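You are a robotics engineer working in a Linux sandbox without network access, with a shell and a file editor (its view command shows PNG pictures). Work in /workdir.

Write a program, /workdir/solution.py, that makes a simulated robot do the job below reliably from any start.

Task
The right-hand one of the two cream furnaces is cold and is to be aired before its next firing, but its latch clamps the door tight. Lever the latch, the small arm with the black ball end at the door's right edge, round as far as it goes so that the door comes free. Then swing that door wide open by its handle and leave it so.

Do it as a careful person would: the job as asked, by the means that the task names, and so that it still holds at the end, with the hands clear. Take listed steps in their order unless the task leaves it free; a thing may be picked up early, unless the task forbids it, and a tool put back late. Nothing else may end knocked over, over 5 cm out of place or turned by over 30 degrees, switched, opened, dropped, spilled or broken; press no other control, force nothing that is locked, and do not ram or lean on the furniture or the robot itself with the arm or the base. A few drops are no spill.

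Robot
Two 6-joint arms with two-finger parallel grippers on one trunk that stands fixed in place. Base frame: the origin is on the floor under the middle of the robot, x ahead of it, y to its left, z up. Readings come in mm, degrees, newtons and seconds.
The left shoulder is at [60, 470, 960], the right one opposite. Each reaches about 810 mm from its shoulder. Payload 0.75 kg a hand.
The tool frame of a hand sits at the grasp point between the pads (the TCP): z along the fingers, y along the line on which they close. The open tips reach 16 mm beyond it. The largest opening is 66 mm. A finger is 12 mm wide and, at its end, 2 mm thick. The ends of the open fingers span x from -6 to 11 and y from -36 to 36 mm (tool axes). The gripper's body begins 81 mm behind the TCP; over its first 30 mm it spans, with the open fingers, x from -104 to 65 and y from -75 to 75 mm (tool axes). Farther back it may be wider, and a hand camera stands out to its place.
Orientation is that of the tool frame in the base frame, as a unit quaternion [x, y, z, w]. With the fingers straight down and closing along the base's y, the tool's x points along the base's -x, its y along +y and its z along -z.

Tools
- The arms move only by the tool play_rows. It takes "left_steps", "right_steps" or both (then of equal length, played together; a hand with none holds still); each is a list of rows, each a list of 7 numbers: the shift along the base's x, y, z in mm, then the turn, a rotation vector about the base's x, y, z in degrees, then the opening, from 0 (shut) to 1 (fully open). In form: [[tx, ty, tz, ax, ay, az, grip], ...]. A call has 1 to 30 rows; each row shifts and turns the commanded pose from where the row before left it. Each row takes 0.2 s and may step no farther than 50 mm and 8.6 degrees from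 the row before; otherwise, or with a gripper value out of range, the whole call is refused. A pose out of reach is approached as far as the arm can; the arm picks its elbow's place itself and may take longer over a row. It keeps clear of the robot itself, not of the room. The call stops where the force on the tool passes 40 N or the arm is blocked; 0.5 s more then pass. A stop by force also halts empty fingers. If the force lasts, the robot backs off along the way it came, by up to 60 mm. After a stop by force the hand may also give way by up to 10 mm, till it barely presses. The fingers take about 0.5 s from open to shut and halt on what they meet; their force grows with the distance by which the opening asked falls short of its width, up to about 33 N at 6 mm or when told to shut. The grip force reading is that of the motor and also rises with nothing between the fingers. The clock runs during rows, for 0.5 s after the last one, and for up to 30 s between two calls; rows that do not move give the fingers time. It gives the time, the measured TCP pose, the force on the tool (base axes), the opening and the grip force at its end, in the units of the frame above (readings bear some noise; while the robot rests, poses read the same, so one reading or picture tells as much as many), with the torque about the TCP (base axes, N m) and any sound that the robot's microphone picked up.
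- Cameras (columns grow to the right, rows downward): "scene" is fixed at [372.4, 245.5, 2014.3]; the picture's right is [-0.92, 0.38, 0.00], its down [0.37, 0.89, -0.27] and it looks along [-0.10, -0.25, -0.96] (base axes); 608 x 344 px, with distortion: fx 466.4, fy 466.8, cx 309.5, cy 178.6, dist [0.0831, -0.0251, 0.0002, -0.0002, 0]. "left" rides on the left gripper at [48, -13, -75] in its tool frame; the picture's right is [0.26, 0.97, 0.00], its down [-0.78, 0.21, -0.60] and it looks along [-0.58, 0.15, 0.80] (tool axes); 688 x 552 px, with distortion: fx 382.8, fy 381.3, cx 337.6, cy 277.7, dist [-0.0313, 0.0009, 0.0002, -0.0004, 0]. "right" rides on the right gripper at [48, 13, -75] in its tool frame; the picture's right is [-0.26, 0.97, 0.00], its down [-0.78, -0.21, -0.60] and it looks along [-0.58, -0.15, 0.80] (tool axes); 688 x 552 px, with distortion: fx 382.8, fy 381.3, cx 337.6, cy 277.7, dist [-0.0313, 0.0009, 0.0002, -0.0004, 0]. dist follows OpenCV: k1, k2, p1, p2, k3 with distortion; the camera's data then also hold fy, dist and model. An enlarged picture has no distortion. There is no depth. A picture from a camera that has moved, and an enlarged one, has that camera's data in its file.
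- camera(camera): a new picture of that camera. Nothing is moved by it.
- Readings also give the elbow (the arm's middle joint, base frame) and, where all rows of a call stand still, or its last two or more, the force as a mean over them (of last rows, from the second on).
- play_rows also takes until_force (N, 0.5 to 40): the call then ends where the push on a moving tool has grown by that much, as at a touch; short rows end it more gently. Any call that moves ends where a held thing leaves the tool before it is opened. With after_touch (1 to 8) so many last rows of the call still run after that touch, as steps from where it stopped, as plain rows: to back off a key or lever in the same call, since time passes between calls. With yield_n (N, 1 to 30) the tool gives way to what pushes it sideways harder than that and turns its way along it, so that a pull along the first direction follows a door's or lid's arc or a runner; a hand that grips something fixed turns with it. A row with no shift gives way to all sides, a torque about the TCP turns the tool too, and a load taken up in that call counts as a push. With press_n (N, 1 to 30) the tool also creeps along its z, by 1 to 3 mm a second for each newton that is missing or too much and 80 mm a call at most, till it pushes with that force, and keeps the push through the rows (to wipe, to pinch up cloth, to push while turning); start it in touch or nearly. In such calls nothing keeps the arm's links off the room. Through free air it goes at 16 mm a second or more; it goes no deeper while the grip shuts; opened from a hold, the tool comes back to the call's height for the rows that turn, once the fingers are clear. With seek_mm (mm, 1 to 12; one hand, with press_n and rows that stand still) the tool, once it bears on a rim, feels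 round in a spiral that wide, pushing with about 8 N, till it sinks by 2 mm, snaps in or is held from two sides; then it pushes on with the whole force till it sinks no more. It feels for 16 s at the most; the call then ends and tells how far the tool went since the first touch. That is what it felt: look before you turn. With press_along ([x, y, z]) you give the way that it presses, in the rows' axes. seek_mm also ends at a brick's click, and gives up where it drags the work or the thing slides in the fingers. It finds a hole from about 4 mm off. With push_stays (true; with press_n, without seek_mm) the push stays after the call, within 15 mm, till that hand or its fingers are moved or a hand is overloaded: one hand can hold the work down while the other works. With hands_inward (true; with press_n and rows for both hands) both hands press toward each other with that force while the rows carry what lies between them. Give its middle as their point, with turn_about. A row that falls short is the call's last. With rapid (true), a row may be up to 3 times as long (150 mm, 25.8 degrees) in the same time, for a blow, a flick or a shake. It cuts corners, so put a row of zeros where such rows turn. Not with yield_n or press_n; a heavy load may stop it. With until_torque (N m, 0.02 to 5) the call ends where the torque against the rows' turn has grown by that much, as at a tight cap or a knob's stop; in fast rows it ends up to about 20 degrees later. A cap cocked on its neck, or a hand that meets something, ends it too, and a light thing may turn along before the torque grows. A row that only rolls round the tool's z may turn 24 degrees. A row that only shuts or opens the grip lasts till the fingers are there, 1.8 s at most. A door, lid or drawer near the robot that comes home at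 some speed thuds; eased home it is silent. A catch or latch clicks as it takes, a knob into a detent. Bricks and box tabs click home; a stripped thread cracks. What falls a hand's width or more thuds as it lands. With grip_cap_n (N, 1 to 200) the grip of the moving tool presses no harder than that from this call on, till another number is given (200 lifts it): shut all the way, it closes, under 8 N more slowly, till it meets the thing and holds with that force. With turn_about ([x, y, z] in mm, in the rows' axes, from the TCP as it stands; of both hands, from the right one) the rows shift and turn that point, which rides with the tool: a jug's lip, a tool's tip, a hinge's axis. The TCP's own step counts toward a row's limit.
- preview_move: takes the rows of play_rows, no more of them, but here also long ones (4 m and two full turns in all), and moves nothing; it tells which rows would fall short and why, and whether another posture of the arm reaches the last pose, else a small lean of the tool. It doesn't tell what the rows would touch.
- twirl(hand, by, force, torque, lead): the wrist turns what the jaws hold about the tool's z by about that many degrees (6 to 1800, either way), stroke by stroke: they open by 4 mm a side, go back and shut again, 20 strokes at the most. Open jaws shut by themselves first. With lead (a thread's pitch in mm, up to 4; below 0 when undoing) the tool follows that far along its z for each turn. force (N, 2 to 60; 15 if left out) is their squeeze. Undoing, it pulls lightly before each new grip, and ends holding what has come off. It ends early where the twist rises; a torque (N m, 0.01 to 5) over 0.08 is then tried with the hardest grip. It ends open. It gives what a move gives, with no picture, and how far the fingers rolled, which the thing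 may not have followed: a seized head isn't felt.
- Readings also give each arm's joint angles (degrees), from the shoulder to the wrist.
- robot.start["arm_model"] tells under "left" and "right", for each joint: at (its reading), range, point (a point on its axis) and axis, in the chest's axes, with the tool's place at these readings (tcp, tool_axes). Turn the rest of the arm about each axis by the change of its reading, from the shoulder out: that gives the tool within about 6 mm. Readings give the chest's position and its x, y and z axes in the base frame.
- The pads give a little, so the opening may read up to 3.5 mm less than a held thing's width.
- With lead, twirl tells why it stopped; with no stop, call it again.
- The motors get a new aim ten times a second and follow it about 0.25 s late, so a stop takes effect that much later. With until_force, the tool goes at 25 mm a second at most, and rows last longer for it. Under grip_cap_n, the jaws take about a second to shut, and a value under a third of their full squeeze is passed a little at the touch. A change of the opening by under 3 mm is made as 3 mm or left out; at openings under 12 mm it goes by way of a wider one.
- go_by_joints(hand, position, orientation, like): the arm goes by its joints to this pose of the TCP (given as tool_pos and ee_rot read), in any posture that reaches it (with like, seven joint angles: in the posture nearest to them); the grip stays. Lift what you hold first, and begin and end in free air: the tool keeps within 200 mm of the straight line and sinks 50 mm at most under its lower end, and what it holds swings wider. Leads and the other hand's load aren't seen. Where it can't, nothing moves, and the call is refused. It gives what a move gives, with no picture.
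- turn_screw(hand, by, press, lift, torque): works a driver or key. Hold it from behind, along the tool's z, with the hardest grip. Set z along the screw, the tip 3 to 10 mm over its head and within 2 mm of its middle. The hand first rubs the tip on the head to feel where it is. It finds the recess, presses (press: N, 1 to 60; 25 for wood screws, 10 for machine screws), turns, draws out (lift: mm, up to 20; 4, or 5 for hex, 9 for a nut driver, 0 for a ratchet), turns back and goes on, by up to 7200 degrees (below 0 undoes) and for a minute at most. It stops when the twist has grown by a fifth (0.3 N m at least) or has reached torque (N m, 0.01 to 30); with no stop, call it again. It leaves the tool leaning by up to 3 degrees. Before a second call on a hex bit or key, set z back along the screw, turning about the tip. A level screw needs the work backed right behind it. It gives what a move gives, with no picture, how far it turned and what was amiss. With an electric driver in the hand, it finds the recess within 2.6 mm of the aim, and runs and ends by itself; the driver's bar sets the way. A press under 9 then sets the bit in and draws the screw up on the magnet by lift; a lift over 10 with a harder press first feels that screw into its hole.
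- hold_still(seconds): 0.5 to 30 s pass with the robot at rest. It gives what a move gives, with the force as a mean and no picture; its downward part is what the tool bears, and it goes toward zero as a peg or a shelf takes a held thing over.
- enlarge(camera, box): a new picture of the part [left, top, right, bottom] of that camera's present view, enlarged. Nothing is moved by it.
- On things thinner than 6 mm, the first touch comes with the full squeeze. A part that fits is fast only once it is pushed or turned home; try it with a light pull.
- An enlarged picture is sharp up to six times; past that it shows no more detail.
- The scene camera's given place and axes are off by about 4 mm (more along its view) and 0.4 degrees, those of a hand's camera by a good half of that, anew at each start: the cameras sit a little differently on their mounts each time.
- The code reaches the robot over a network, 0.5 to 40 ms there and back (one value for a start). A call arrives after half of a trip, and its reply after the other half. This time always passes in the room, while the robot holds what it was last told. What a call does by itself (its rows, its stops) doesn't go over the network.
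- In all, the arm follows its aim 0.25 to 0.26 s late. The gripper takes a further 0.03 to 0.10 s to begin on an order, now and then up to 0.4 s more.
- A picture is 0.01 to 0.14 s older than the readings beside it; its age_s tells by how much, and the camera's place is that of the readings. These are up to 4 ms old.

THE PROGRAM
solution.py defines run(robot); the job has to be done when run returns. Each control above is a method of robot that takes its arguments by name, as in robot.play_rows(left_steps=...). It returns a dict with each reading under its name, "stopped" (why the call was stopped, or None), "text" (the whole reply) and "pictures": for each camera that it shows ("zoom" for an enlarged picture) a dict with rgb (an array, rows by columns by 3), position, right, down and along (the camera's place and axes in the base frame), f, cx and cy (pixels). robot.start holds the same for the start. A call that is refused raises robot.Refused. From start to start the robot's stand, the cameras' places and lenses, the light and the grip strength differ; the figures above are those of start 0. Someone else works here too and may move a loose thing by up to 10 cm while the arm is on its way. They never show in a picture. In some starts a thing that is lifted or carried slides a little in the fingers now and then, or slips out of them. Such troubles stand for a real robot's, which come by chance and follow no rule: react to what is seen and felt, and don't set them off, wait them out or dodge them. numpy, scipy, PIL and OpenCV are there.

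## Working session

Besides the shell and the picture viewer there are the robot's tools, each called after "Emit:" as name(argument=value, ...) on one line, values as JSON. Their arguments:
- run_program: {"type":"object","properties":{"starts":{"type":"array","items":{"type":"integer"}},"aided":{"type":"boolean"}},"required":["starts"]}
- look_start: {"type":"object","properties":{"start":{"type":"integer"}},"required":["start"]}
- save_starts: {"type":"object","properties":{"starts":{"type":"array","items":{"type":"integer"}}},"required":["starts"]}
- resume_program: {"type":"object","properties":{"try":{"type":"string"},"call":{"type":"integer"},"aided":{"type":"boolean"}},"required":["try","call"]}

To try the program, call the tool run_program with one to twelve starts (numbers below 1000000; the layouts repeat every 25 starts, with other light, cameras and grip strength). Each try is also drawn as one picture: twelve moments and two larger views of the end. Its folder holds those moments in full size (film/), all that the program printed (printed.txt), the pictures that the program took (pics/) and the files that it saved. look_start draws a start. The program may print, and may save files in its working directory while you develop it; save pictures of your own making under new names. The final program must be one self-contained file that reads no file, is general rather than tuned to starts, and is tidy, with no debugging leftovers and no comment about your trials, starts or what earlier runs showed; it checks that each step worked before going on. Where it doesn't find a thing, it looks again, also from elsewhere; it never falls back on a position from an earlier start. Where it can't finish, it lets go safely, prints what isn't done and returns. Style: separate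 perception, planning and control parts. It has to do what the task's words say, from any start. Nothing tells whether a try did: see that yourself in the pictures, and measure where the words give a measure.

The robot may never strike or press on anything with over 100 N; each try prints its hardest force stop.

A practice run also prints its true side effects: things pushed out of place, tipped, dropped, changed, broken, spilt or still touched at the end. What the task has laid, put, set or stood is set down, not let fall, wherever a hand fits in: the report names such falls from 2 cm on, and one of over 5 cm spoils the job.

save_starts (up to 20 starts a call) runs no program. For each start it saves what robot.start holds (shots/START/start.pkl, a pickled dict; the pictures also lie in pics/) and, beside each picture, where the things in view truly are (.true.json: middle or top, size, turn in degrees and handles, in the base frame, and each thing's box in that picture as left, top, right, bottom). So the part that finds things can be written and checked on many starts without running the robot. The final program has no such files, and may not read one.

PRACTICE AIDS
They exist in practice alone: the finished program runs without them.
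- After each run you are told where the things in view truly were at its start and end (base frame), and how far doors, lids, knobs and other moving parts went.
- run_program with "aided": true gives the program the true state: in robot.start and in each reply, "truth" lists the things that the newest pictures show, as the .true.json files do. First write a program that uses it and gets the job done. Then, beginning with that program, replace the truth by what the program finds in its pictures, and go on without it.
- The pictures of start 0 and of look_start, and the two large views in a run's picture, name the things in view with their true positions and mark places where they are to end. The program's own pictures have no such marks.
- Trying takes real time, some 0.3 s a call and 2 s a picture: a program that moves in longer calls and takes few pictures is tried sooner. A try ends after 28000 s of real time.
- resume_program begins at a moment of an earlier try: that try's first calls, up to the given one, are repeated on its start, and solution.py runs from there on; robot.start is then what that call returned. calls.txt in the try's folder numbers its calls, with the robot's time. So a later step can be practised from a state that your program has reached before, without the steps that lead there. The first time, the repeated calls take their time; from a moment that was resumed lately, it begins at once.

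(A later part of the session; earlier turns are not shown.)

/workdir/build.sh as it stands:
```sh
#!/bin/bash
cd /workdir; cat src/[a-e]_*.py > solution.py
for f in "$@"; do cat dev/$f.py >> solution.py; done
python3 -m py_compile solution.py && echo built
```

```bash
cd /workdir && cat src/c_plan.py src/d_ctl.py
```

```text
# ----------------------------------------------------------------------------- planning

REST = np.array([-55., -45, 112, 0, 110, 0])
STANDOFF, BACK_OFF = 70.0, 45.0
HANDLE_GAP, RELEASE_GAP, GRIP_BACK, GRIP_RISE = 44.0, 20.0, 3.0, 28.0
LATCH_LAG, LATCH_SLIP = 15.0, 60.0
PAD_MIDDLE = np.array([3.0, 0, 5])
UNKNOWN_BEYOND, LEAN_LIMIT = 310.0, -76.0
DEGREE_WORTH, HOLD_COST = 60.0, 180.0


def box_distance(points, frame, boxes):
    """Distance from each point to the nearest of some boxes; negative inside."""
    local = np.moveaxis(place(inverse(frame), points), -1, 0)
    distances = []
    for low, high in boxes:
        x, y, z = (np.maximum(a - v, v - b) for a, b, v in zip(low, high, local))
        outside = np.sqrt(np.maximum(x, 0) ** 2 + np.maximum(y, 0) ** 2 + np.maximum(z, 0) ** 2)
        distances.append(outside + np.minimum(np.maximum(np.maximum(x, y), z), 0))
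    return np.min(distances, 0)


def sphere_distance(points, centres, radii):
    """Distance from each point to the nearest of some spheres."""
    return (cdist(points.reshape(-1, 3), centres) - radii).min(1).reshape(points.shape[:-1])


class Room:
    """What one arm has to keep clear of: the furnaces, the robot's deck, itself and the other arm."""

    def __init__(self, hand, furnace, other_joints, offsets, refused):
        self.hand, self.furnace, self.offsets, self.refused = hand, furnace, offsets, refused
        self.other = hull(link_frames("left" if hand == "right" else "right", other_joints), FULL_GAP)

    def leeway(self, read_joints, gap):
        """How far, as a distance, postures are from those that the robot won't take. It judges by its own readings."""
        frames = link_frames(self.hand, read_joints)
        centres, radii = hull(frames, gap)
        limits = [(box_distance(centres[:, part], frames[0], UPPER_ARM_BOXES) - radii[part]).min(1) - keep_off
                  for part, keep_off in ((GRIPPER_BODY, 30), (FINGERS, 8))]
        limits += [4 * joint_room(read_joints) - 6, 4 * (read_joints[:, 1] - LEAN_LIMIT), wrist_reach(read_joints) + 60]
        limits += [4 * np.abs(read_joints - posture).max(1) - 20 for posture in self.refused]
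        return np.min(limits, 0)

    def clearance(self, joints, gap=FULL_GAP, door=None, working=False):
        """Free distance round the arm in these postures. A working hand may have its fingers on the handle or the latch."""
        result = np.full(joints.shape[:-1], -1000.0)
        valid = joint_room(joints) > -5
        if not valid.any():
            return result
        joints = joints[valid]
        centres, radii = hull(link_frames(self.hand, joints), gap)
        if self.furnace is None:
            distance = UNKNOWN_BEYOND - centres[..., 0]
        else:
            frame = self.furnace.frame
            leaf = frame @ door_frame(self.furnace.door if door is None else door)
            distance = np.minimum(box_distance(centres, frame @ NEIGHBOUR, LATCH_BOXES + [BEHIND_FRONT, LEAF_BOX, HANDLE_BOX]),
                                  box_distance(centres, leaf, DOOR_BOXES))
            grips = np.minimum(box_distance(centres, frame, LATCH_BOXES), box_distance(centres, leaf, [HANDLE_BOX]))
            if working:
                distance[:, FINGER_ENDS] += 8
                grips[:, FINGERS] = np.inf
            distance = np.minimum(distance, grips)
        distance = np.minimum(distance, ELBOW_ROOM - np.abs(centres[..., 1]))
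        distance[:, BELOW_ELBOW] = np.minimum(distance, box_distance(centres, pose(), ROBOT_BOXES))[:, BELOW_ELBOW]
        distance = np.minimum(distance, sphere_distance(centres, *self.other))
        result[valid] = np.minimum((distance - radii).min(1), self.leeway(joints - self.offsets, gap))
        return result


def route(room, start, goal, gap):
    """Joint waypoints from start to goal that keep clear of the room: by a wide margin, or else as clear as the ends are."""
    ends = room.clearance(np.array([start, goal]), gap)
    random = np.random.default_rng(0)
    vias = start + random.random((900, 1)) * (goal - start) + random.normal(size=(900, 6)) * random.uniform(5, 60, (900, 1))

    def free(a, b):
        line = np.linspace(a, b, int(np.abs(b - a).max() / 4) + 2)
        from_ends = np.abs(line[:, None] - np.array([start, goal])).max(2)
        wanted = np.minimum(ends + from_ends, np.maximum(ends, 10) + 0.3 * from_ends).min(1) - 3
        return (room.clearance(line, gap) >= np.minimum(wanted, margin)).all()

    def length(path):
        return np.linalg.norm(np.diff([start, *path, goal], axis=0) * (1, 1, 1, 0.4, 0.5, 0.2), axis=1).sum()

    for margin in (np.clip(ends.max() - 8, 15, 35), np.clip(ends.min() - 3, 3, 12)):
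        if free(start, goal):
            return [goal]
        firsts, lasts = [], []
        for via in sorted(vias[room.clearance(vias, gap) > margin], key=lambda via: length([via])):
            first, last = free(start, via), free(via, goal)
            if first and last:
                return [via, goal]
            firsts, lasts = firsts + [via] * int(first), lasts + [via] * int(last)
        for pair in sorted(itertools.product(firsts[:30], lasts[:30]), key=length):
            if free(*pair):
                return [*pair, goal]
    raise Failed(f"the {room.hand} arm finds no free way")


def resting(room):
    """The drawn-in posture, swivelled at the shoulder as far as an open door asks."""
    options = REST + np.outer((0, 20, 40, 55), np.eye(6)[0])
    return options[np.minimum(room.clearance(options), 40).argmax()]


def strain(joints):
    """How near postures come to a joint limit, a stretched elbow or a straight wrist."""
    shortfalls = [(15 - joint_room(joints)) / 5, (60 - joints[..., 2]) / 10, (30 - np.abs(joints[..., 4])) / 8]
    return np.nan_to_num((np.maximum(shortfalls, 0) ** 2).sum(0), nan=np.inf)


def easiest(room, tools, joints, margin):
    """The free posture for one of these tool poses that is most easily taken from the present one."""
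    options = postures(room.hand, tools).reshape(-1, 6)
    options = options[room.clearance(options) > margin]
    if not len(options):
        raise Failed(f"the {room.hand} arm finds no free posture")
    return options[(strain(options) + np.abs(options - joints).sum(1) / 100).argmin()]


def viewpoints(room, picture, parts, tools, near, way_cost, margin):
    """Postures for those tool poses from which the camera sees these parts of the furnace well.

    The best come first, and each is unlike the others. Each degree away from the near posture costs a little.
    """
    options = postures(room.hand, tools)
    usable = (room.clearance(options) > margin) & (strain(options) < 4)
    effort = np.where(usable, 10 * strain(options) + way_cost * np.abs(options - near).sum(-1), np.inf)
    rated = []
    for tool, joints, efforts in zip(tools, options, effort):
        if np.isfinite(efforts.min()):
            camera = tool @ picture.mount
            points, _, weights, part = room.furnace.outline(camera[:3, 3])
            seen = place(inverse(camera) @ room.furnace.frame, points)
            worth = weights * np.isin(part, parts) * picture.shows(seen) * np.minimum(1, 320 / np.linalg.norm(seen, axis=1))
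            rated.append((worth.sum() - efforts.min(), joints[efforts.argmin()]))
    chosen = []
    for _, joints in sorted(rated, key=lambda entry: -entry[0]):
        if all(np.abs(joints - other).max() > 40 for other in chosen):
            chosen.append(joints)
    return chosen


def overviews(room, picture, parts):
    """Viewpoints out of the whole space in front of the furnace."""
    _, y, z = room.furnace.frame[:3, 3]
    grid = np.array(list(itertools.product((150, 240, 330), y + np.arange(-560, 141, 100), [z + 30], range(-60, 61, 20), (-90, 0, 90))))
    return viewpoints(room, picture, parts, aim(grid[:, :3], grid[:, 3], 20, grid[:, 4]), REST, 0.025, 40)


def latch_grip(furnace, angle, back=0.0, roll=0.0):
    """Tool pose at the ball: fingers along the latch's axis, closing along the ball's way."""
    return furnace.frame @ latch_frame(angle) @ aim((-back, 0, 0), 0, 0, roll - 90) @ pose(-PAD_MIDDLE)


def plan_latch(room, angle):
    """The posture in front of the ball, and the hand's roll, from which the wrist can turn the latch to its stop."""
    best = (np.inf, None, None)
    for roll in (-LATCH_LAG, 180 - LATCH_LAG):
        turns = np.linspace(angle, LATCH_TRAVEL, 13)
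        tools = [latch_grip(room.furnace, angle, back, roll) for back in (STANDOFF, STANDOFF / 2)]
        tools += [latch_grip(room.furnace, a, 0, roll + slip) for a, slip in zip(turns, np.linspace(0, LATCH_SLIP, 13))]
        paths = postures(room.hand, np.array(tools))
        smooth = np.abs(np.diff(paths, axis=0)).max((0, 2)) < 40
        costs = np.where(smooth & (room.clearance(paths, 40, working=True).min(0) > 0), strain(paths).sum(0) + abs(roll) / 45, np.inf)
        if costs.min() < best[0]:
            best = (costs.min(), paths[0, costs.argmin()], roll)
    if best[1] is None:
        raise Failed("the latch is out of reach")
    return best[1:]


def handle_grip(furnace, door, slant, pitch, roll, back=0.0):
    """Tool pose at the handle; slant is the fingers' heading against the door's normal. Steep fingers take it higher up."""
    spot = HANDLE + np.multiply.outer(GRIP_RISE * np.sin(np.radians(pitch)), Z)
    return furnace.frame @ door_frame(door) @ aim(spot, slant, pitch, roll) @ shift(z=-back - GRIP_BACK)


class Swing:
    """One hold on the handle: the door angles passed, the hand's slant at each, and the posture to begin from."""

    def __init__(self, angles, slants, pitch, roll, standoff):
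        self.angles, self.slants, self.pitch, self.roll, self.standoff = angles, slants, pitch, roll, standoff

    def grip(self, furnace, door, back=0.0, lead=0.0):
        """Tool pose at a door angle; the slant may run ahead by a lead, since the soft arm trails its command."""
        return handle_grip(furnace, door, np.interp(door + lead, self.angles, self.slants), self.pitch, self.roll, back)


def plan_swing(room, limit):
    """The first of the holds on the handle that open the door farthest, up to a limit; None if none is worth taking.

    The handle is a round bar, so the hand may slant on it as the door turns. Dynamic programming, from the limit
    backward, picks that slant and the angle at which to let go or to take a new hold.
    """
    furnace = room.furnace
    angles = np.linspace(furnace.door, limit, max(2, int(limit - furnace.door) + 2))
    roll, pitch, slant = np.meshgrid((0., 180), (10., 20, 30, 40, 55), np.arange(-42., 43, 3), indexing="ij")

    def reachable(door, back, gap, among):
        joints = postures(room.hand, handle_grip(furnace, door, slant, pitch, roll, back))
        joints[~among] = np.nan
        return joints, room.clearance(joints, gap, door, working=True)

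    def backed_off(joints, door, distances, gap, among):
        for back in distances:
            after, clearance = reachable(door, back, gap, among)
            among, joints = among & (clearance > 10) & (np.abs(after - joints).max(-1) < 30), after
        return joints, among

    onward, later, value = [], np.full(slant.shape + (4, 6), np.nan), np.full(slant.shape + (4,), np.inf)
    for door in angles[::-1]:
        joints, clearance = reachable(door, 0, 6, np.ones(value.shape, bool))
        usable = (clearance > 10) & (joints[..., 2] > 35)
        cost = strain(joints) + (np.maximum(25 - clearance, 0) / 6) ** 2 + ((slant / 45) ** 2 + roll / 900)[..., None]
        choices = []
        for step in (-1, 0, 1):
            jump = np.abs(np.roll(later, -step, 2) - joints).max(-1)
            choices.append(np.where(jump < 10, np.roll(value, -step, 2) + abs(step) + (jump / 4) ** 2, np.inf))
        going_on = cost + np.min(choices, 0)
        square = usable & np.isfinite(going_on) & (np.abs(slant) <= 33)[..., None]
        standoff, can_come = backed_off(joints, door, (0, STANDOFF / 2, STANDOFF), HANDLE_GAP, square)
        new_hold = np.where(can_come, going_on + HOLD_COST + 15 * cost + (slant[..., None] / 5) ** 2, np.inf)
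        letting_go = min(DEGREE_WORTH * (limit - door) * (1 + (limit - door) / 10), new_hold.min())
        can_leave = backed_off(joints, door, (BACK_OFF / 2, BACK_OFF), RELEASE_GAP, usable & ~(going_on < cost + letting_go))[1]
        choices.append(np.where(can_leave, letting_go, np.inf))
        later, value = joints, np.where(usable, cost + np.min(choices, 0), np.inf)
        onward.insert(0, np.argmin(choices, 0))

    if np.isinf(new_hold.min()):
        return None
    r, p, s, branch = first = np.unravel_index(new_hold.argmin(), value.shape)
    slants = []
    for choice in onward:
        slants.append(slant[r, p, s])
        if choice[r, p, s, branch] == 3:
            break
        s += choice[r, p, s, branch] - 1
    angles = angles[:len(slants)]
    worth_it = np.ptp(angles) > (6 if furnace.door > WIDE_OPEN + 1 else 2)
    return Swing(angles, slants, pitch[r, p, 0], roll[r, p, 0], standoff[first]) if worth_it else None


def lookouts(room, picture, swing):
    """Viewpoints close to where a hold on the handle begins."""
    tools = [handle_grip(room.furnace, swing.angles[0], swing.slants[0] + aside, swing.pitch, roll, STANDOFF + back)
             for aside, roll, back in itertools.product((-12, 0, 12), range(-135, 181, 45), (0, 40))]
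    return viewpoints(room, picture, DOOR_PARTS, np.array(tools), swing.standoff, 0.3, 10)


# ----------------------------------------------------------------------------- control

WEIGHT_AID = np.array([0, 0, 3.0])
EMPTY_GAP, FORCE_LIMIT, LATCH_LIFT = 2.0, 36.0, 10.0


class Arm:
    """Moves one arm. Its poses and joints are the readings as corrected by the survey."""

    def __init__(self, robot, hand, survey):
        self.robot, self.hand, self.survey = robot, hand, survey
        self.reading = robot.start
        self.command = self.read_tool
        self.opening = FULL_GAP
        self.fell_short = False
        self.refused = []
        self.view = Picture(robot.start["pictures"][hand], self.read_tool, self.tool, FULL_GAP)

    @property
    def read_tool(self):
        rotation = Rotation.from_quat(self.reading[self.hand + "_ee_rot"]).as_matrix()
        return pose(self.reading[self.hand + "_tool_pos"], rotation)

    @property
    def read_joints(self):
        return np.delete(self.reading[self.hand + "_joint angles"], 2)

    @property
    def offsets(self):
        return self.survey.offsets[self.hand]

    @property
    def joints(self):
        return self.read_joints + self.offsets

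    @property
    def tool(self):
        return tool_pose(self.hand, self.joints) @ inverse(tool_pose(self.hand, self.read_joints)) @ self.read_tool

    @property
    def gap(self):
        return self.reading[self.hand + "_finger_gap"]

    @property
    def force(self):
        return np.linalg.norm(self.reading[self.hand + "_contact_force"])

    def picture(self):
        data = self.robot.camera(camera=self.hand)["pictures"][self.hand]
        return Picture(data, self.read_tool, self.tool, self.gap)

    def accept(self, reading, command):
        """Take in a reply; True unless the move was stopped or fell short."""
        self.reading = reading
        self.fell_short = "out of reach" in reading["text"]
        done = not (reading["stopped"] or self.fell_short)
        self.command = command if done else self.read_tool
        return done

    def go(self, goal):
        """Go to a posture by the joints, in pieces short enough to stay on the straight line; False if one is refused."""
        pieces = int(np.abs((goal - self.joints) * (1, 1, 1, 0.7, 0.7, 0.5)).max() / 35) + 1
        for joints in np.linspace(self.joints, goal, pieces + 1)[1:] - self.offsets:
            joints = np.clip(joints, JOINT_RANGE[:, 0] + 1, JOINT_RANGE[:, 1] - 1)
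            tool = tool_pose(self.hand, joints)
            try:
                reading = self.robot.go_by_joints(
                    hand=self.hand, position=tool[:3, 3].tolist(), like=np.insert(joints, 2, 0).tolist(),
                    orientation=Rotation.from_matrix(tool[:3, :3]).as_quat().tolist())
            except self.robot.Refused:
                self.refused.append(joints)
                return False
            if not self.accept(reading, tool):
                raise Failed(f"the {self.hand} arm was stopped on its way")
        return True

    def play(self, command, row_length=10.0, rest=0):
        """Move the commanded pose along a straight line, then stand still for some rows."""
        move, twist = command[:3, 3] - self.command[:3, 3], turn_of(command @ inverse(self.command))
        count = min(int(max(np.linalg.norm(move) / row_length, np.linalg.norm(twist) / 6)) + 1, 30 - rest)
        grip = self.opening / FULL_GAP
        rows = [[*(move / count).tolist(), *(twist / count).tolist(), grip]] * count + [[0] * 6 + [grip]] * rest
        try:
            return self.accept(self.robot.play_rows(**{self.hand + "_steps": rows}), command)
        except self.robot.Refused as refusal:
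            raise Failed(f"the {self.hand} arm refuses a move") from refusal

    def set_opening(self, gap):
        if gap != self.opening:
            self.opening = gap
            self.play(self.command, rest=3)

    def nudge(self, target, gain=1.0):
        """Move the command by what the tool lacks of a target, which keeps the allowance for the arm's sag."""
        tool = self.tool
        rotation = turn(gain * turn_of(target @ inverse(tool))) @ self.command
        return self.play(pose(self.command[:3, 3] + gain * (target[:3, 3] - tool[:3, 3]), rotation[:3, :3]))

    def settle(self, target):
        """Bring the tool to a nearby target; False if something is in the way."""
        for gain in (1, 0.8, 0.8, 0.8):
            if np.linalg.norm(target[:3, 3] - self.tool[:3, 3]) < 2:
                break
            if not self.nudge(target, gain):
                return False
        return True

    def push(self, target, force, row_length=10.0):
        """Head for a pose with the soft joints strained so that the hand pushes with a force there."""
        joints = yielded(self.hand, nearest_posture(self.hand, target, self.joints), force + WEIGHT_AID)
        return self.play(tool_pose(self.hand, joints - self.offsets), row_length)

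    def stiffness(self, direction):
        """Newtons for each millimetre that the tool is held back along a direction."""
        give = tool_pose(self.hand, yielded(self.hand, self.joints, direction)) - tool_pose(self.hand, self.joints)
        return 1 / (give[:3, 3] @ direction)

    def let_go(self, gap, back):
        """Stop pushing, open the fingers and draw them straight back."""
        self.push(self.tool, np.zeros(3))
        held = self.tool
        self.set_opening(gap)
        self.nudge(held @ shift(z=-back / 2))
        for _ in range(3):
            if self.nudge(held @ shift(z=-back)):
                return
        raise Failed(f"the {self.hand} hand does not come away")


def lever_latch(arm, furnace):
    """With the ball in the fingers, turn the latch to its stop by wrist and arm together; returns the angle felt.

    While the latch lags, the push along the ball's way grows and the wrist waits, lest the ball roll off the pads.
    While the ball climbs, some lift makes up for the friction in the joints that raise the hand.
    """
    to_furnace = inverse(furnace.frame)
    taken = to_furnace @ arm.tool
    axis = taken[:3, 3] - (ball_at(furnace.latch) - LATCH_AXIS)
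    angle, roll, advance, force, stalls = furnace.latch, 0.0, 0.0, 14.0, 0
    while stalls < (2 if angle > LATCH_TRAVEL - 25 else 6) and roll < angle - furnace.latch + LATCH_SLIP and arm.gap > 26:
        ahead = turn(X, angle + 7)[:3, :3]
        wrist = turn(X, roll + np.clip(advance + 5, 6, 12)) @ taken
        target = furnace.frame @ pose(axis + CRANK * ahead[:, 1], wrist[:3, :3])
        lift = np.interp(angle, (0, 35, 75, 105), (0, LATCH_LIFT, LATCH_LIFT, 0))
        unhindered = arm.push(target, force * furnace.frame[:3, :3] @ ahead[:, 2] + lift * Z, 20)
        now = to_furnace @ arm.tool
        crank = now[:3, 3] - axis
        advance = wrap(np.degrees(np.arctan2(crank[2], crank[1])) - angle)
        angle, roll = angle + advance, roll + turn_of(now @ inverse(turn(X, roll) @ taken))[0]
        stalls = 0 if advance > 2 else stalls + (1 if unhindered else 2)
        spare = FORCE_LIMIT - arm.force if unhindered else -3
        force = np.clip(force + np.clip(min(0.7 * (7 - advance), spare / 2), -3, 4), 6, 30)
    return angle


def swing_door(arm, furnace, swing):
    """With the handle in the fingers, lead the door along its arc; returns the angle reached.

    Each step starts from where the hand is, so no strain builds up against the hinge.
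    """
    to_furnace = inverse(furnace.frame)
    taken = place(to_furnace, arm.tool[:3, 3])
    radius = np.linalg.norm(taken[:2])
    to_stop = swing.angles[-1] > DOOR_TRAVEL - 1
    end = swing.angles[-1] + (4 if to_stop else 0)
    angle, force, stalls = furnace.door, 3.0, 0
    while angle < end - 0.7 and stalls < (1 if angle > DOOR_TRAVEL - 3 else 7):
        spot = place(to_furnace, arm.tool[:3, 3])
        spot[2] = taken[2]
        way = furnace.frame[:3, :3] @ unit(np.cross(spot, Z))
        stiffness = arm.stiffness(way)
        careful = stalls or angle < 3 or angle > DOOR_TRAVEL - 9
        step = min(np.clip(10 / stiffness, 4, 12) if careful else 24, np.radians(end - angle) * radius)
        ahead = np.degrees(step / radius)
        target = pose(place(furnace.frame @ door_frame(ahead), spot), swing.grip(furnace, angle + ahead, lead=2)[:3, :3])
        arm.push(target, force * way, 8)
        if arm.gap < EMPTY_GAP:
            break
        now = place(to_furnace, arm.tool[:3, 3])
        advance = np.degrees(np.arctan2(np.cross(now, spot)[2], now[:2] @ spot[:2]))
        angle += advance
        if arm.fell_short:
            break
        stalls = stalls + 1 if advance < 0.3 * ahead else 0
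        force = np.clip(force + np.clip(0.6 * stiffness * np.radians(0.85 * ahead - advance) * radius, -5, 4), 0, 28)
    return angle
```

```bash
cd /workdir && cat src/e_job.py && cat dev/sum.py
```

```text
# ----------------------------------------------------------------------------- the job

SEARCH_POSES = [[((240, -330, 1110), -35), ((190, -270, 1110), 0)],
                [((250, -560, 1130), -45), ((220, -420, 1080), -10), ((190, -150, 1080), -10)],
                [((170, -10, 1110), 0)]]
HANDOVER = 28.0
LATCH_DONE = LATCH_TRAVEL - 6


class Job:
    """The steps of the job, each with its check by sight."""

    def __init__(self, robot):
        self.survey = Survey()
        self.left, self.right = (Arm(robot, hand, self.survey) for hand in ("left", "right"))
        self.furnace = None
        self.holding = None

    def room(self, arm):
        other = self.right if arm is self.left else self.left
        return Room(arm.hand, self.furnace, other.joints, arm.offsets, arm.refused)

    def travel(self, arm, goal):
        for _ in range(4):
            if all(arm.go(waypoint) for waypoint in route(self.room(arm), arm.joints, goal, max(arm.opening, arm.gap))):
                return
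        raise Failed(f"the {arm.hand} arm refuses to go where it is needed")

    def rest(self, arm):
        self.travel(arm, resting(self.room(arm)))
        arm.set_opening(FULL_GAP)

    def release(self, gap, back):
        arm, self.holding = self.holding, None
        arm.let_go(gap, back)

    def note(self, arm, seen):
        """Add a sighting to the survey; returns it as seen with the arm's new corrections."""
        from_tool = inverse(arm.tool) @ seen.frame
        self.survey.add(arm.hand, arm.read_joints, from_tool)
        self.furnace = Furnace(self.survey.frame, seen.door, seen.latch)
        return Furnace(arm.tool @ from_tool, seen.door, seen.latch, seen.match)

    def look(self, arm, door_doubt=KNOWN, latch_doubt=KNOWN):
        """The furnace as this hand's camera sees it now, or None."""
        picture = arm.picture()
        place_doubt, turn_doubt = (5, 1.5) if self.survey.count(arm.hand) else (12, 3.5)
        for factor in (1, 2):
            doubt = factor * np.array([place_doubt] * 3 + [turn_doubt] * 3 + [factor * door_doubt, latch_doubt])
            seen = fit_furnace(picture, self.furnace, arm.tool[:3, 3], doubt, 700 * factor)
            if seen.match > FAIR_MATCH:
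                return self.note(arm, seen) if seen.door < 1 else seen
        return None

    def look_from(self, arm, places, wanted=1, **doubts):
        """Go from viewpoint to viewpoint until enough of them have shown the furnace; returns the last sighting."""
        for joints in places[:wanted + 3]:
            self.travel(arm, joints)
            arm.set_opening(FULL_GAP)
            seen = self.look(arm, **doubts)
            wanted -= seen is not None
            if not wanted:
                return seen
        raise Failed(f"the {arm.hand} camera does not make out the furnace")

    def look_around(self, arm, parts, wanted=1, **doubts):
        return self.look_from(arm, overviews(self.room(arm), arm.view, parts), wanted, **doubts)

    def find_furnace(self):
        """Draw both arms in, then find the right-hand furnace with the right camera."""
        self.furnace = None
        self.survey.forget()
        for arm in (self.left, self.right):
            if not (arm.go(np.concatenate([arm.joints[:1], REST[1:5], arm.joints[5:]])) and arm.go(REST)):
                self.rest(arm)
        arm, found = self.right, []
        for group in SEARCH_POSES:
            for position, heading in group:
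                self.travel(arm, easiest(self.room(arm), aim(position, heading, 20, -90), arm.joints, 20))
                found += [(furnace, arm.read_joints, arm.tool) for furnace in furnaces_in(arm.picture())]
            if found:
                break
        else:
            raise Failed("no furnace is in sight")
        rightmost = min(furnace.frame[1, 3] for furnace, _, _ in found)
        for furnace, joints, tool in found:
            if furnace.frame[1, 3] < rightmost + 200:
                self.survey.add(arm.hand, joints, inverse(tool) @ furnace.frame)
        self.furnace = Furnace(self.survey.frame)

    def furnace_is_there(self):
        """Confirm the furnace with the left camera, which also surveys that arm."""
        if self.furnace is None:
            return False
        self.look_around(self.left, ALL_PARTS, wanted=2)
        self.rest(self.left)
        return True

    def take_ball(self):
        """Centre the fingers on the ball by sight and shut them; returns the furnace as seen."""
        arm = self.right
        standoff, roll = plan_latch(self.room(arm), self.furnace.latch)
        self.travel(arm, standoff)
        seen = self.look(arm) or self.furnace
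        self.holding = arm
        for back in (30, 0, 0, 0, 0, 0, 0):
            ball = find_ball(arm.picture(), seen.ball())
            if ball is not None:
                seen = Furnace(pose(ball - seen.ball()) @ seen.frame, seen.door, seen.latch)
            if not back and (np.abs(place(inverse(arm.tool), seen.ball()) - PAD_MIDDLE) < (2, 4, 2)).all():
                break
            arm.nudge(latch_grip(seen, seen.latch, back, roll), 0.9)
        arm.set_opening(0)
        if not 27 < arm.gap < 38:
            raise Failed("the fingers miss the ball")
        return seen

    def free_latch(self):
        self.furnace.latch = lever_latch(self.right, self.take_ball())
        self.release(FULL_GAP, STANDOFF)

    def latch_is_round(self):
        """Measure the latch's angle from in front of its axis, or else from elsewhere."""
        arm = self.right
        front = self.furnace.frame @ aim(LATCH_AXIS + (-STANDOFF - 30, 10, 0), 0, 5, -90)
        self.travel(arm, easiest(self.room(arm), front, arm.joints, 15))
        seen = self.look(arm, latch_doubt=25) or self.look_around(arm, (DOOR, BALL), latch_doubt=30)
        return seen.latch > LATCH_DONE

    def take_handle(self, arm, swing):
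        """Bring the fingers round the handle by sight and shut them; returns the furnace as seen."""
        seen = self.look_from(arm, lookouts(self.room(arm), arm.view, swing), door_doubt=2 if self.furnace.door > 1 else KNOWN)
        arm.set_opening(HANDLE_GAP)
        self.travel(arm, swing.standoff)
        self.holding = arm
        if arm.settle(swing.grip(seen, seen.door, 25)) and arm.settle(swing.grip(seen, seen.door)):
            arm.set_opening(0)
        if not EMPTY_GAP < arm.gap < 16:
            raise Failed("the fingers miss the handle")
        return seen

    def pull_door(self, arm, limit):
        """Swing the door toward a limit with one hand, hold after hold, while a further hold is worth taking."""
        for _ in range(3):
            swing = plan_swing(self.room(arm), limit)
            if swing is None:
                break
            self.furnace.door = swing_door(arm, self.take_handle(arm, swing), swing)
            self.release(RELEASE_GAP, BACK_OFF)
        self.rest(arm)

    def open_door(self):
        """The right hand pulls the door ajar, and the left one swings it wide."""
        if self.furnace.door < HANDOVER / 2:
            self.pull_door(self.right, HANDOVER)
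        if self.furnace.door > HANDOVER / 2:
            self.pull_door(self.left, DOOR_TRAVEL)

    def door_is_wide_open(self):
        """Measure the door's angle with the left hand clear of it, then draw the right arm in too."""
        self.rest(self.left)
        self.furnace.door = max(self.look_around(self.right, DOOR_PARTS, door_doubt=4).door, 0)
        self.rest(self.right)
        return self.furnace.door > WIDE_OPEN

    def withdraw(self):
        """Let go and draw the arms in, as far as that is safe."""
        try:
            if self.holding:
                self.release(min(self.holding.gap + 14, FULL_GAP), BACK_OFF)
            self.rest(self.right)
            self.rest(self.left)
        except Failed as failure:
            print(f"The arms stay where they are: {failure}.")

    def attempt(self, step):
        """Do a step and return its result; if it fails, withdraw and return None."""
        try:
            return step()
        except Failed as failure:
            print(f"Setback: {failure}.")
            self.withdraw()
            return None

    def achieve(self, step, check, tries):
        """Do a step, anew from where things stand, until its check shows that it has worked."""
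        for _ in range(tries):
            self.attempt(step)
            if self.attempt(check):
                return True
        return False


def run(robot):
    job = Job(robot)
    stages = [(job.find_furnace, job.furnace_is_there, 2, "the right-hand furnace is not found"),
              (job.free_latch, job.latch_is_round, 10, "the latch is not levered round"),
              (job.open_door, job.door_is_wide_open, 5, "the door is not swung wide open")]
    for index, (step, check, tries, _) in enumerate(stages):
        if not job.achieve(step, check, tries):
            job.withdraw()
            print(f"Not done: {', '.join(stage[-1] for stage in stages[index:])}.")
            return
    print(f"Done: the latch is at {job.furnace.latch:.0f} degrees and the door stands open at {job.furnace.door:.0f}.")
import sys,re
for d in sys.argv[1:]:
    out=[];pg=66;pD=pL=None;push=[];
    def flush():
        if push: out.append('[%d pushes max %.0f -> L%s D%s]'%(len(push),max(push),pL,pD));push.clear()
    for l in open(d+'/out.txt'):
        m=re.match(r'FIT (\d+) match (\S+) door (\S+) latch (\S+) guess (\S+) (\S+) dhandle \[([^]]*)\]',l)
        if m:
            flush();n,ma,do,la,gd,gl,dh=m.groups();e=sum(float(x)**2 for x in dh.split())**.5
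            out.append('#%s m%s e%.0f'%(n,ma[1:],e)+(' d%s(g%s)'%(do,gd) if float(gd)>1 else '')+(' l%s(g%s)'%(la,gl) if abs(float(la)-float(gl))>.15 else ''));continue
        if l.startswith('BALL None'): out.append('NOBALL')
        if l.startswith('>> take_handle'): flush();out.append('\n  hold '+re.sub(r'np.float64|array|[()\[\] ]+',' ',l[15:]).replace(' ,',',').strip().replace('  ',' '))
        if l.startswith('>> withdraw'): out.append('WITHDRAW')
        if 'TEXT' in l: out.append('SHORT')
        m=re.match(r'\s+([lr]) (push\S+)? ?t (\S+) .* gap (\S+) q .* L (\S+) D (\S+) ?(STOP.*)?',l)
        if m:
            h,pu,t,g,L,D,st=m.groups();g=float(g)
            if pu and pu!='push0.0' or pu and push: push.append(float(pu[4:]))
            else:
                flush()
                if D!='None' and pD not in(None,'None') and abs(float(D)-float(pD))>.25: out.append('door %s>%s@%s'%(pD,D,t))
                if L!='None' and pL not in(None,'None') and abs(float(L)-float(pL))>1.5: out.append('latch %s>%s@%s'%(pL,L,t))
                if g<pg-10 and (g<17 or pg>60 and abs(g-32)<5 and float(pL or 0)<114 if pL!='None' else False): out.append('gap%.1f'%g)
            if st: out.append('STOP'+(re.search(r'at (\d+) N',st).group(1) if re.search(r'at (\d+) N',st) else st[:60]))
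            pg=g
            if D!='None': pD=D
            if L!='None': pL=L
    print(d.split('/')[-1],*out)
```

```bash
cd /workdir && sed -i 's/lift = np.interp(angle, (0, 35, 75, 105)/lift = np.interp(angle, (25, 50, 80, 105)/' src/d_ctl.py && grep -n "lift = " src/d_ctl.py && ./build.sh hooks
```

```text
146:        lift = np.interp(angle, (25, 50, 80, 105), (0, LATCH_LIFT, LATCH_LIFT, 0))
built
```

Emit:
run_program(starts=[44,45,49,42,4,5,6,2], aided=true)

```text
start 44: the program ran to its end; ended at 279 s after 242 calls; force stops 7, the hardest at 40 N; side effects: none; picture: runs/038_start44/film.png
truly, at the start (base frame, mm): right furnace latch middle [352.0, -81.0, 1066.0], turned to -0.0 degrees (shut 0.0, open 120.0); right furnace door middle [396.0, 108.0, 1073.0], turned to 0.0 degrees (shut 0.0, open 110.0); left furnace latch middle [352.0, 453.0, 1066.0], turned to -0.0 degrees (shut 0.0, open 120.0); left furnace door middle [396.0, 642.0, 1073.0], turned to 0.0 degrees (shut 0.0, open 110.0); left furnace controller power switch middle [483.0, 499.0, 1367.0], turned to 24.0 degrees (shut 0.0, open 24.0); left furnace controller heat dial middle [474.0, 599.0, 1366.0], turned to 0.0 degrees (shut 0.0, open 120.0); left furnace controller stop key middle [481.0, 709.0, 1342.0], slid to -0.0 (shut 0.0, open 3.0); right furnace controller start key middle [481.0, 208.0, 1342.0], slid to -0.0 (shut 0.0, open 3.0); right furnace controller stop key middle [481.0, 175.0, 1342.0], slid to -0.0 (shut 0.0, open 3.0); left furnace controller middle [644.0, 634.0, 1360.0], turned -90.0 degrees
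truly, at the end (base frame, mm): right furnace latch middle [352.0, -114.0, 1085.0], turned to 120.0 degrees (shut 0.0, open 120.0); right furnace door middle [209.0, 311.0, 1073.0], turned to 94.8 degrees (shut 0.0, open 110.0); left furnace latch middle [352.0, 453.0, 1066.0], turned to -0.0 degrees (shut 0.0, open 120.0); left furnace door middle [396.0, 642.0, 1073.0], turned to 0.0 degrees (shut 0.0, open 110.0); left furnace controller power switch middle [483.0, 499.0, 1367.0], turned to 24.0 degrees (shut 0.0, open 24.0); left furnace controller heat dial middle [474.0, 599.0, 1366.0], turned to 0.0 degrees (shut 0.0, open 120.0); left furnace controller stop key middle [481.0, 709.0, 1342.0], slid to -0.0 (shut 0.0, open 3.0)
truly, parts that move: right furnace latch turns from 0 (shut) to 120 (open) degrees: -0 at the start, -0 to 120 on the way, 120 at the end; right furnace door turns from 0 (shut) to 110 (open) degrees: 0 at the start, 0 to 94.8 on the way, 94.8 at the end; left furnace latch turns from 0 (shut) to 120 (open) degrees: -0 at the start, -0 to -0 on the way, -0 at the end; left furnace door turns from 0 (shut) to 110 (open) degrees: 0 at the start, 0 to 0 on the way, 0 at the end; left furnace controller power switch turns from 0 (shut) to 24 (open) degrees: 24 at the start, 24 to 24 on the way, 24 at the end; left furnace controller heat dial turns from 0 (shut) to 120 (open) degrees: 0 at the start, 0 to 0 on the way, 0 at the end; left furnace controller stop key slides from 0 (shut) to 3 (open) mm: -0 at the start, -0 to -0 on the way, -0 at the end; right furnace controller start key slides from 0 (shut) to 3 (open) mm: -0 at the start, -0 to -0 on the way, -0 at the end
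Done: the latch is at 121 degrees and the door stands open at 95.

start 45: the program ran to its end; ended at 224 s after 190 calls; force stops 1, the hardest at 40 N; side effects: none; picture: runs/038_start45/film.png
truly, at the start (base frame, mm): right furnace latch middle [352.0, -81.0, 1066.0], turned to -0.0 degrees (shut 0.0, open 120.0); right furnace door middle [396.0, 108.0, 1073.0], turned to 0.0 degrees (shut 0.0, open 110.0); left furnace latch middle [352.0, 453.0, 1066.0], turned to -0.0 degrees (shut 0.0, open 120.0); left furnace door middle [396.0, 642.0, 1073.0], turned to -0.0 degrees (shut 0.0, open 110.0)
truly, at the end (base frame, mm): right furnace latch middle [352.0, -114.0, 1085.0], turned to 120.0 degrees (shut 0.0, open 120.0); right furnace door middle [210.0, 320.0, 1073.0], turned to 97.7 degrees (shut 0.0, open 110.0); left furnace latch middle [352.0, 453.0, 1066.0], turned to -0.0 degrees (shut 0.0, open 120.0); left furnace door middle [396.0, 642.0, 1073.0], turned to -0.0 degrees (shut 0.0, open 110.0)
truly, parts that move: right furnace latch turns from 0 (shut) to 120 (open) degrees: -0 at the start, -0 to 120 on the way, 120 at the end; right furnace door turns from 0 (shut) to 110 (open) degrees: 0 at the start, 0 to 97.7 on the way, 97.7 at the end; left furnace latch turns from 0 (shut) to 120 (open) degrees: -0 at the start, -0 to -0 on the way, -0 at the end; left furnace door turns from 0 (shut) to 110 (open) degrees: -0 at the start, -0 to -0 on the way, -0 at the end; left furnace controller power switch turns from 0 (shut) to 24 (open) degrees: 24 at the start, 24 to 24 on the way, 24 at the end; right furnace controller start key slides from 0 (shut) to 3 (open) mm: -0 at the start, -0 to -0 on the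 way, -0 at the end; right furnace controller stop key slides from 0 (shut) to 3 (open) mm: -0 at the start, -0 to -0 on the way, -0 at the end; right furnace controller heat dial turns from 0 (shut) to 120 (open) degrees: 0 at the start, 0 to 0 on the way, 0 at the end
Done: the latch is at 120 degrees and the door stands open at 96.

start 49: the program ran to its end; ended at 216 s after 183 calls; force stops 0; side effects: none; picture: runs/038_start49/film.png
truly, at the start (base frame, mm): right furnace latch middle [352.0, -81.0, 1066.0], turned to -0.0 degrees (shut 0.0, open 120.0); right furnace door middle [396.0, 108.0, 1073.0], turned to 0.0 degrees (shut 0.0, open 110.0); left furnace latch middle [352.0, 453.0, 1066.0], turned to -0.0 degrees (shut 0.0, open 120.0); left furnace door middle [396.0, 642.0, 1073.0], turned to 0.0 degrees (shut 0.0, open 110.0); left furnace controller power switch middle [483.0, 499.0, 1367.0], turned to 24.0 degrees (shut 0.0, open 24.0); left furnace controller heat dial middle [474.0, 599.0, 1366.0], turned to 0.0 degrees (shut 0.0, open 120.0); left furnace controller stop key middle [481.0, 709.0, 1342.0], slid to -0.0 (shut 0.0, open 3.0); right furnace controller start key middle [481.0, 208.0, 1342.0], slid to -0.0 (shut 0.0, open 3.0); left furnace controller start key middle [481.0, 742.0, 1342.0], slid to -0.0 (shut 0.0, open 3.0); right furnace controller stop key middle [481.0, 175.0, 1342.0], slid to -0.0 (shut 0.0, open 3.0); left furnace controller middle [644.0, 634.0, 1360.0], turned -90.0 degrees
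truly, at the end (base frame, mm): right furnace latch middle [352.0, -114.0, 1085.0], turned to 120.0 degrees (shut 0.0, open 120.0); right furnace door middle [210.0, 320.0, 1073.0], turned to 97.6 degrees (shut 0.0, open 110.0); left furnace latch middle [352.0, 453.0, 1066.0], turned to -0.0 degrees (shut 0.0, open 120.0); left furnace door middle [396.0, 642.0, 1073.0], turned to 0.0 degrees (shut 0.0, open 110.0); left furnace controller power switch middle [483.0, 499.0, 1367.0], turned to 24.0 degrees (shut 0.0, open 24.0); left furnace controller heat dial middle [474.0, 599.0, 1366.0], turned to 0.0 degrees (shut 0.0, open 120.0); left furnace controller stop key middle [481.0, 709.0, 1342.0], slid to -0.0 (shut 0.0, open 3.0); left furnace controller start key middle [481.0, 742.0, 1342.0], slid to -0.0 (shut 0.0, open 3.0)
truly, parts that move: right furnace latch turns from 0 (shut) to 120 (open) degrees: -0 at the start, -0 to 120 on the way, 120 at the end; right furnace door turns from 0 (shut) to 110 (open) degrees: 0 at the start, 0 to 97.6 on the way, 97.6 at the end; left furnace latch turns from 0 (shut) to 120 (open) degrees: -0 at the start, -0 to -0 on the way, -0 at the end; left furnace door turns from 0 (shut) to 110 (open) degrees: 0 at the start, 0 to 0 on the way, 0 at the end; left furnace controller power switch turns from 0 (shut) to 24 (open) degrees: 24 at the start, 24 to 24 on the way, 24 at the end; left furnace controller heat dial turns from 0 (shut) to 120 (open) degrees: 0 at the start, 0 to 0 on the way, 0 at the end; left furnace controller stop key slides from 0 (shut) to 3 (open) mm: -0 at the start, -0 to -0 on the way, -0 at the end; right furnace controller start key slides from 0 (shut) to 3 (open) mm: -0 at the start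, -0 to -0 on the way, -0 at the end
Done: the latch is at 120 degrees and the door stands open at 96.

start 42: the program ran to its end; ended at 297 s after 246 calls; force stops 0; side effects: none; picture: runs/038_start42/film.png
truly, at the start (base frame, mm): right furnace latch middle [352.0, -81.0, 1066.0], turned to -0.0 degrees (shut 0.0, open 120.0); right furnace door middle [396.0, 108.0, 1073.0], turned to 0.0 degrees (shut 0.0, open 110.0); right furnace controller stop key middle [481.0, 175.0, 1342.0], slid to -0.0 (shut 0.0, open 3.0); right furnace controller start key middle [481.0, 208.0, 1342.0], slid to -0.0 (shut 0.0, open 3.0); right furnace controller heat dial middle [474.0, 65.0, 1366.0], turned to 0.0 degrees (shut 0.0, open 120.0); right furnace controller power switch middle [483.0, -35.0, 1367.0], turned to 24.0 degrees (shut 0.0, open 24.0); left furnace latch middle [352.0, 453.0, 1066.0], turned to -0.0 degrees (shut 0.0, open 120.0); right furnace controller middle [644.0, 100.0, 1360.0], turned -90.0 degrees
truly, at the end (base frame, mm): right furnace latch middle [352.0, -114.0, 1085.0], turned to 120.0 degrees (shut 0.0, open 120.0); right furnace door middle [209.0, 309.0, 1073.0], turned to 94.2 degrees (shut 0.0, open 110.0); left furnace latch middle [352.0, 453.0, 1066.0], turned to -0.0 degrees (shut 0.0, open 120.0); left furnace door middle [396.0, 642.0, 1073.0], turned to 0.0 degrees (shut 0.0, open 110.0)
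truly, parts that move: right furnace latch turns from 0 (shut) to 120 (open) degrees: -0 at the start, -0 to 120 on the way, 120 at the end; right furnace door turns from 0 (shut) to 110 (open) degrees: 0 at the start, 0 to 94.2 on the way, 94.2 at the end; right furnace controller stop key slides from 0 (shut) to 3 (open) mm: -0 at the start, -0 to -0 on the way, -0 at the end; right furnace controller start key slides from 0 (shut) to 3 (open) mm: -0 at the start, -0 to -0 on the way, -0 at the end; right furnace controller heat dial turns from 0 (shut) to 120 (open) degrees: 0 at the start, 0 to 0 on the way, 0 at the end; right furnace controller power switch turns from 0 (shut) to 24 (open) degrees: 24 at the start, 24 to 24 on the way, 24 at the end; left furnace latch turns from 0 (shut) to 120 (open) degrees: -0 at the start, -0 to -0 on the way, -0 at the end; left furnace door turns from 0 (shut) to 110 (open) degrees: 0 at the start, 0 to 0 on the way, 0 at the end
Not done: the door is not swung wide open.

start 4: the program ran to its end; ended at 206 s after 171 calls; force stops 0; side effects: none; picture: runs/038_start4/film.png
truly, at the start (base frame, mm): right furnace latch middle [502.0, -131.0, 1066.0], turned to -0.0 degrees (shut 0.0, open 120.0); right furnace door middle [546.0, 58.0, 1073.0], turned to 0.0 degrees (shut 0.0, open 110.0); left furnace latch middle [502.0, 403.0, 1066.0], turned to -0.0 degrees (shut 0.0, open 120.0); left furnace door middle [546.0, 592.0, 1073.0], turned to 0.0 degrees (shut 0.0, open 110.0)
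truly, at the end (base frame, mm): right furnace latch middle [502.0, -164.0, 1085.0], turned to 120.0 degrees (shut 0.0, open 120.0); right furnace door middle [370.0, 309.0, 1073.0], turned to 110.0 degrees (shut 0.0, open 110.0); left furnace latch middle [502.0, 403.0, 1066.0], turned to -0.0 degrees (shut 0.0, open 120.0)
truly, parts that move: right furnace latch turns from 0 (shut) to 120 (open) degrees: -0 at the start, -0 to 120 on the way, 120 at the end; right furnace door turns from 0 (shut) to 110 (open) degrees: 0 at the start, 0 to 110 on the way, 110 at the end; left furnace latch turns from 0 (shut) to 120 (open) degrees: -0 at the start, -0 to -0 on the way, -0 at the end; left furnace door turns from 0 (shut) to 110 (open) degrees: 0 at the start, 0 to 0 on the way, 0 at the end; left furnace controller power switch turns from 0 (shut) to 24 (open) degrees: 24 at the start, 24 to 24 on the way, 24 at the end; left furnace controller heat dial turns from 0 (shut) to 120 (open) degrees: 0 at the start, 0 to 0 on the way, 0 at the end; right furnace controller power switch turns from 0 (shut) to 24 (open) degrees: 24 at the start, 24 to 24 on the way, 24 at the end; right furnace controller heat dial turns from 0 (shut) to 120 (open) degrees: 0 at the start, 0 to 0 on the way, 0 at the end
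Done: the latch is at 121 degrees and the door stands open at 108.

start 5: the program ran to its end; ended at 207 s after 168 calls; force stops 0; side effects: none; picture: runs/038_start5/film.png
truly, at the start (base frame, mm): right furnace latch middle [552.0, -181.0, 1066.0], turned to -0.0 degrees (shut 0.0, open 120.0); right furnace door middle [596.0, 8.0, 1073.0], turned to 0.0 degrees (shut 0.0, open 110.0); left furnace latch middle [552.0, 353.0, 1066.0], turned to -0.0 degrees (shut 0.0, open 120.0); left furnace door middle [596.0, 542.0, 1073.0], turned to 0.0 degrees (shut 0.0, open 110.0); left furnace controller power switch middle [683.0, 399.0, 1367.0], turned to 24.0 degrees (shut 0.0, open 24.0)
truly, at the end (base frame, mm): right furnace latch middle [552.0, -214.0, 1085.0], turned to 120.0 degrees (shut 0.0, open 120.0); right furnace door middle [420.0, 259.0, 1073.0], turned to 110.0 degrees (shut 0.0, open 110.0)
truly, parts that move: right furnace latch turns from 0 (shut) to 120 (open) degrees: -0 at the start, -0 to 120 on the way, 120 at the end; right furnace door turns from 0 (shut) to 110 (open) degrees: 0 at the start, 0 to 110 on the way, 110 at the end; left furnace latch turns from 0 (shut) to 120 (open) degrees: -0 at the start, -0 to -0 on the way, -0 at the end; left furnace door turns from 0 (shut) to 110 (open) degrees: 0 at the start, 0 to 0 on the way, 0 at the end; left furnace controller power switch turns from 0 (shut) to 24 (open) degrees: 24 at the start, 24 to 24 on the way, 24 at the end; left furnace controller stop key slides from 0 (shut) to 3 (open) mm: -0 at the start, -0 to -0 on the way, -0 at the end; left furnace controller heat dial turns from 0 (shut) to 120 (open) degrees: 0 at the start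, 0 to 0 on the way, 0 at the end; left furnace controller start key slides from 0 (shut) to 3 (open) mm: -0 at the start, -0 to -0 on the way, -0 at the end
Done: the latch is at 120 degrees and the door stands open at 109.

start 6: the program ran to its end; ended at 203 s after 167 calls; force stops 7, the hardest at 40 N; side effects: none; picture: runs/038_start6/film.png
truly, at the start (base frame, mm): right furnace latch middle [552.0, -131.0, 1066.0], turned to -0.0 degrees (shut 0.0, open 120.0); right furnace door middle [596.0, 58.0, 1073.0], turned to 0.0 degrees (shut 0.0, open 110.0); left furnace latch middle [552.0, 403.0, 1066.0], turned to -0.0 degrees (shut 0.0, open 120.0); left furnace door middle [596.0, 592.0, 1073.0], turned to 0.0 degrees (shut 0.0, open 110.0)
truly, at the end (base frame, mm): right furnace latch middle [552.0, -164.0, 1085.0], turned to 120.0 degrees (shut 0.0, open 120.0); right furnace door middle [420.0, 309.0, 1073.0], turned to 110.0 degrees (shut 0.0, open 110.0)
truly, parts that move: right furnace latch turns from 0 (shut) to 120 (open) degrees: -0 at the start, -0 to 120 on the way, 120 at the end; right furnace door turns from 0 (shut) to 110 (open) degrees: 0 at the start, 0 to 110 on the way, 110 at the end; left furnace latch turns from 0 (shut) to 120 (open) degrees: -0 at the start, -0 to -0 on the way, -0 at the end; left furnace door turns from 0 (shut) to 110 (open) degrees: 0 at the start, 0 to 0 on the way, 0 at the end; left furnace controller heat dial turns from 0 (shut) to 120 (open) degrees: 0 at the start, 0 to 0 on the way, 0 at the end; left furnace controller power switch turns from 0 (shut) to 24 (open) degrees: 24 at the start, 24 to 24 on the way, 24 at the end; right furnace controller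 start key slides from 0 (shut) to 3 (open) mm: -0 at the start, -0 to -0 on the way, -0 at the end; right furnace controller stop key slides from 0 (shut) to 3 (open) mm: -0 at the start, -0 to -0 on the way, -0 at the end
Done: the latch is at 121 degrees and the door stands open at 109.

start 2: the program ran to its end; ended at 211 s after 176 calls; force stops 0; side effects: none; picture: runs/038_start2/film.png
truly, at the start (base frame, mm): right furnace latch middle [352.0, -81.0, 1066.0], turned to -0.0 degrees (shut 0.0, open 120.0); right furnace door middle [396.0, 108.0, 1073.0], turned to 0.0 degrees (shut 0.0, open 110.0); left furnace latch middle [352.0, 453.0, 1066.0], turned to -0.0 degrees (shut 0.0, open 120.0); left furnace door middle [396.0, 642.0, 1073.0], turned to 0.0 degrees (shut 0.0, open 110.0)
truly, at the end (base frame, mm): right furnace latch middle [352.0, -114.0, 1085.0], turned to 120.0 degrees (shut 0.0, open 120.0); right furnace door middle [210.0, 320.0, 1073.0], turned to 97.8 degrees (shut 0.0, open 110.0); left furnace latch middle [352.0, 453.0, 1066.0], turned to -0.0 degrees (shut 0.0, open 120.0); left furnace door middle [396.0, 642.0, 1073.0], turned to 0.0 degrees (shut 0.0, open 110.0)
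truly, parts that move: right furnace latch turns from 0 (shut) to 120 (open) degrees: -0 at the start, -0 to 120 on the way, 120 at the end; right furnace door turns from 0 (shut) to 110 (open) degrees: 0 at the start, 0 to 98 on the way, 97.8 at the end; left furnace latch turns from 0 (shut) to 120 (open) degrees: -0 at the start, -0 to -0 on the way, -0 at the end; left furnace door turns from 0 (shut) to 110 (open) degrees: 0 at the start, 0 to 0 on the way, 0 at the end; right furnace controller start key slides from 0 (shut) to 3 (open) mm: -0 at the start, -0 to -0 on the way, -0 at the end; right furnace controller stop key slides from 0 (shut) to 3 (open) mm: -0 at the start, -0 to -0 on the way, -0 at the end; right furnace controller heat dial turns from 0 (shut) to 120 (open) degrees: 0 at the start, 0 to 0 on the way, 0 at the end; left furnace controller stop key slides from 0 (shut) to 3 (open) mm: -0 at the start, -0 to -0 on the way, -0 at the end
Done: the latch is at 120 degrees and the door stands open at 96.
```

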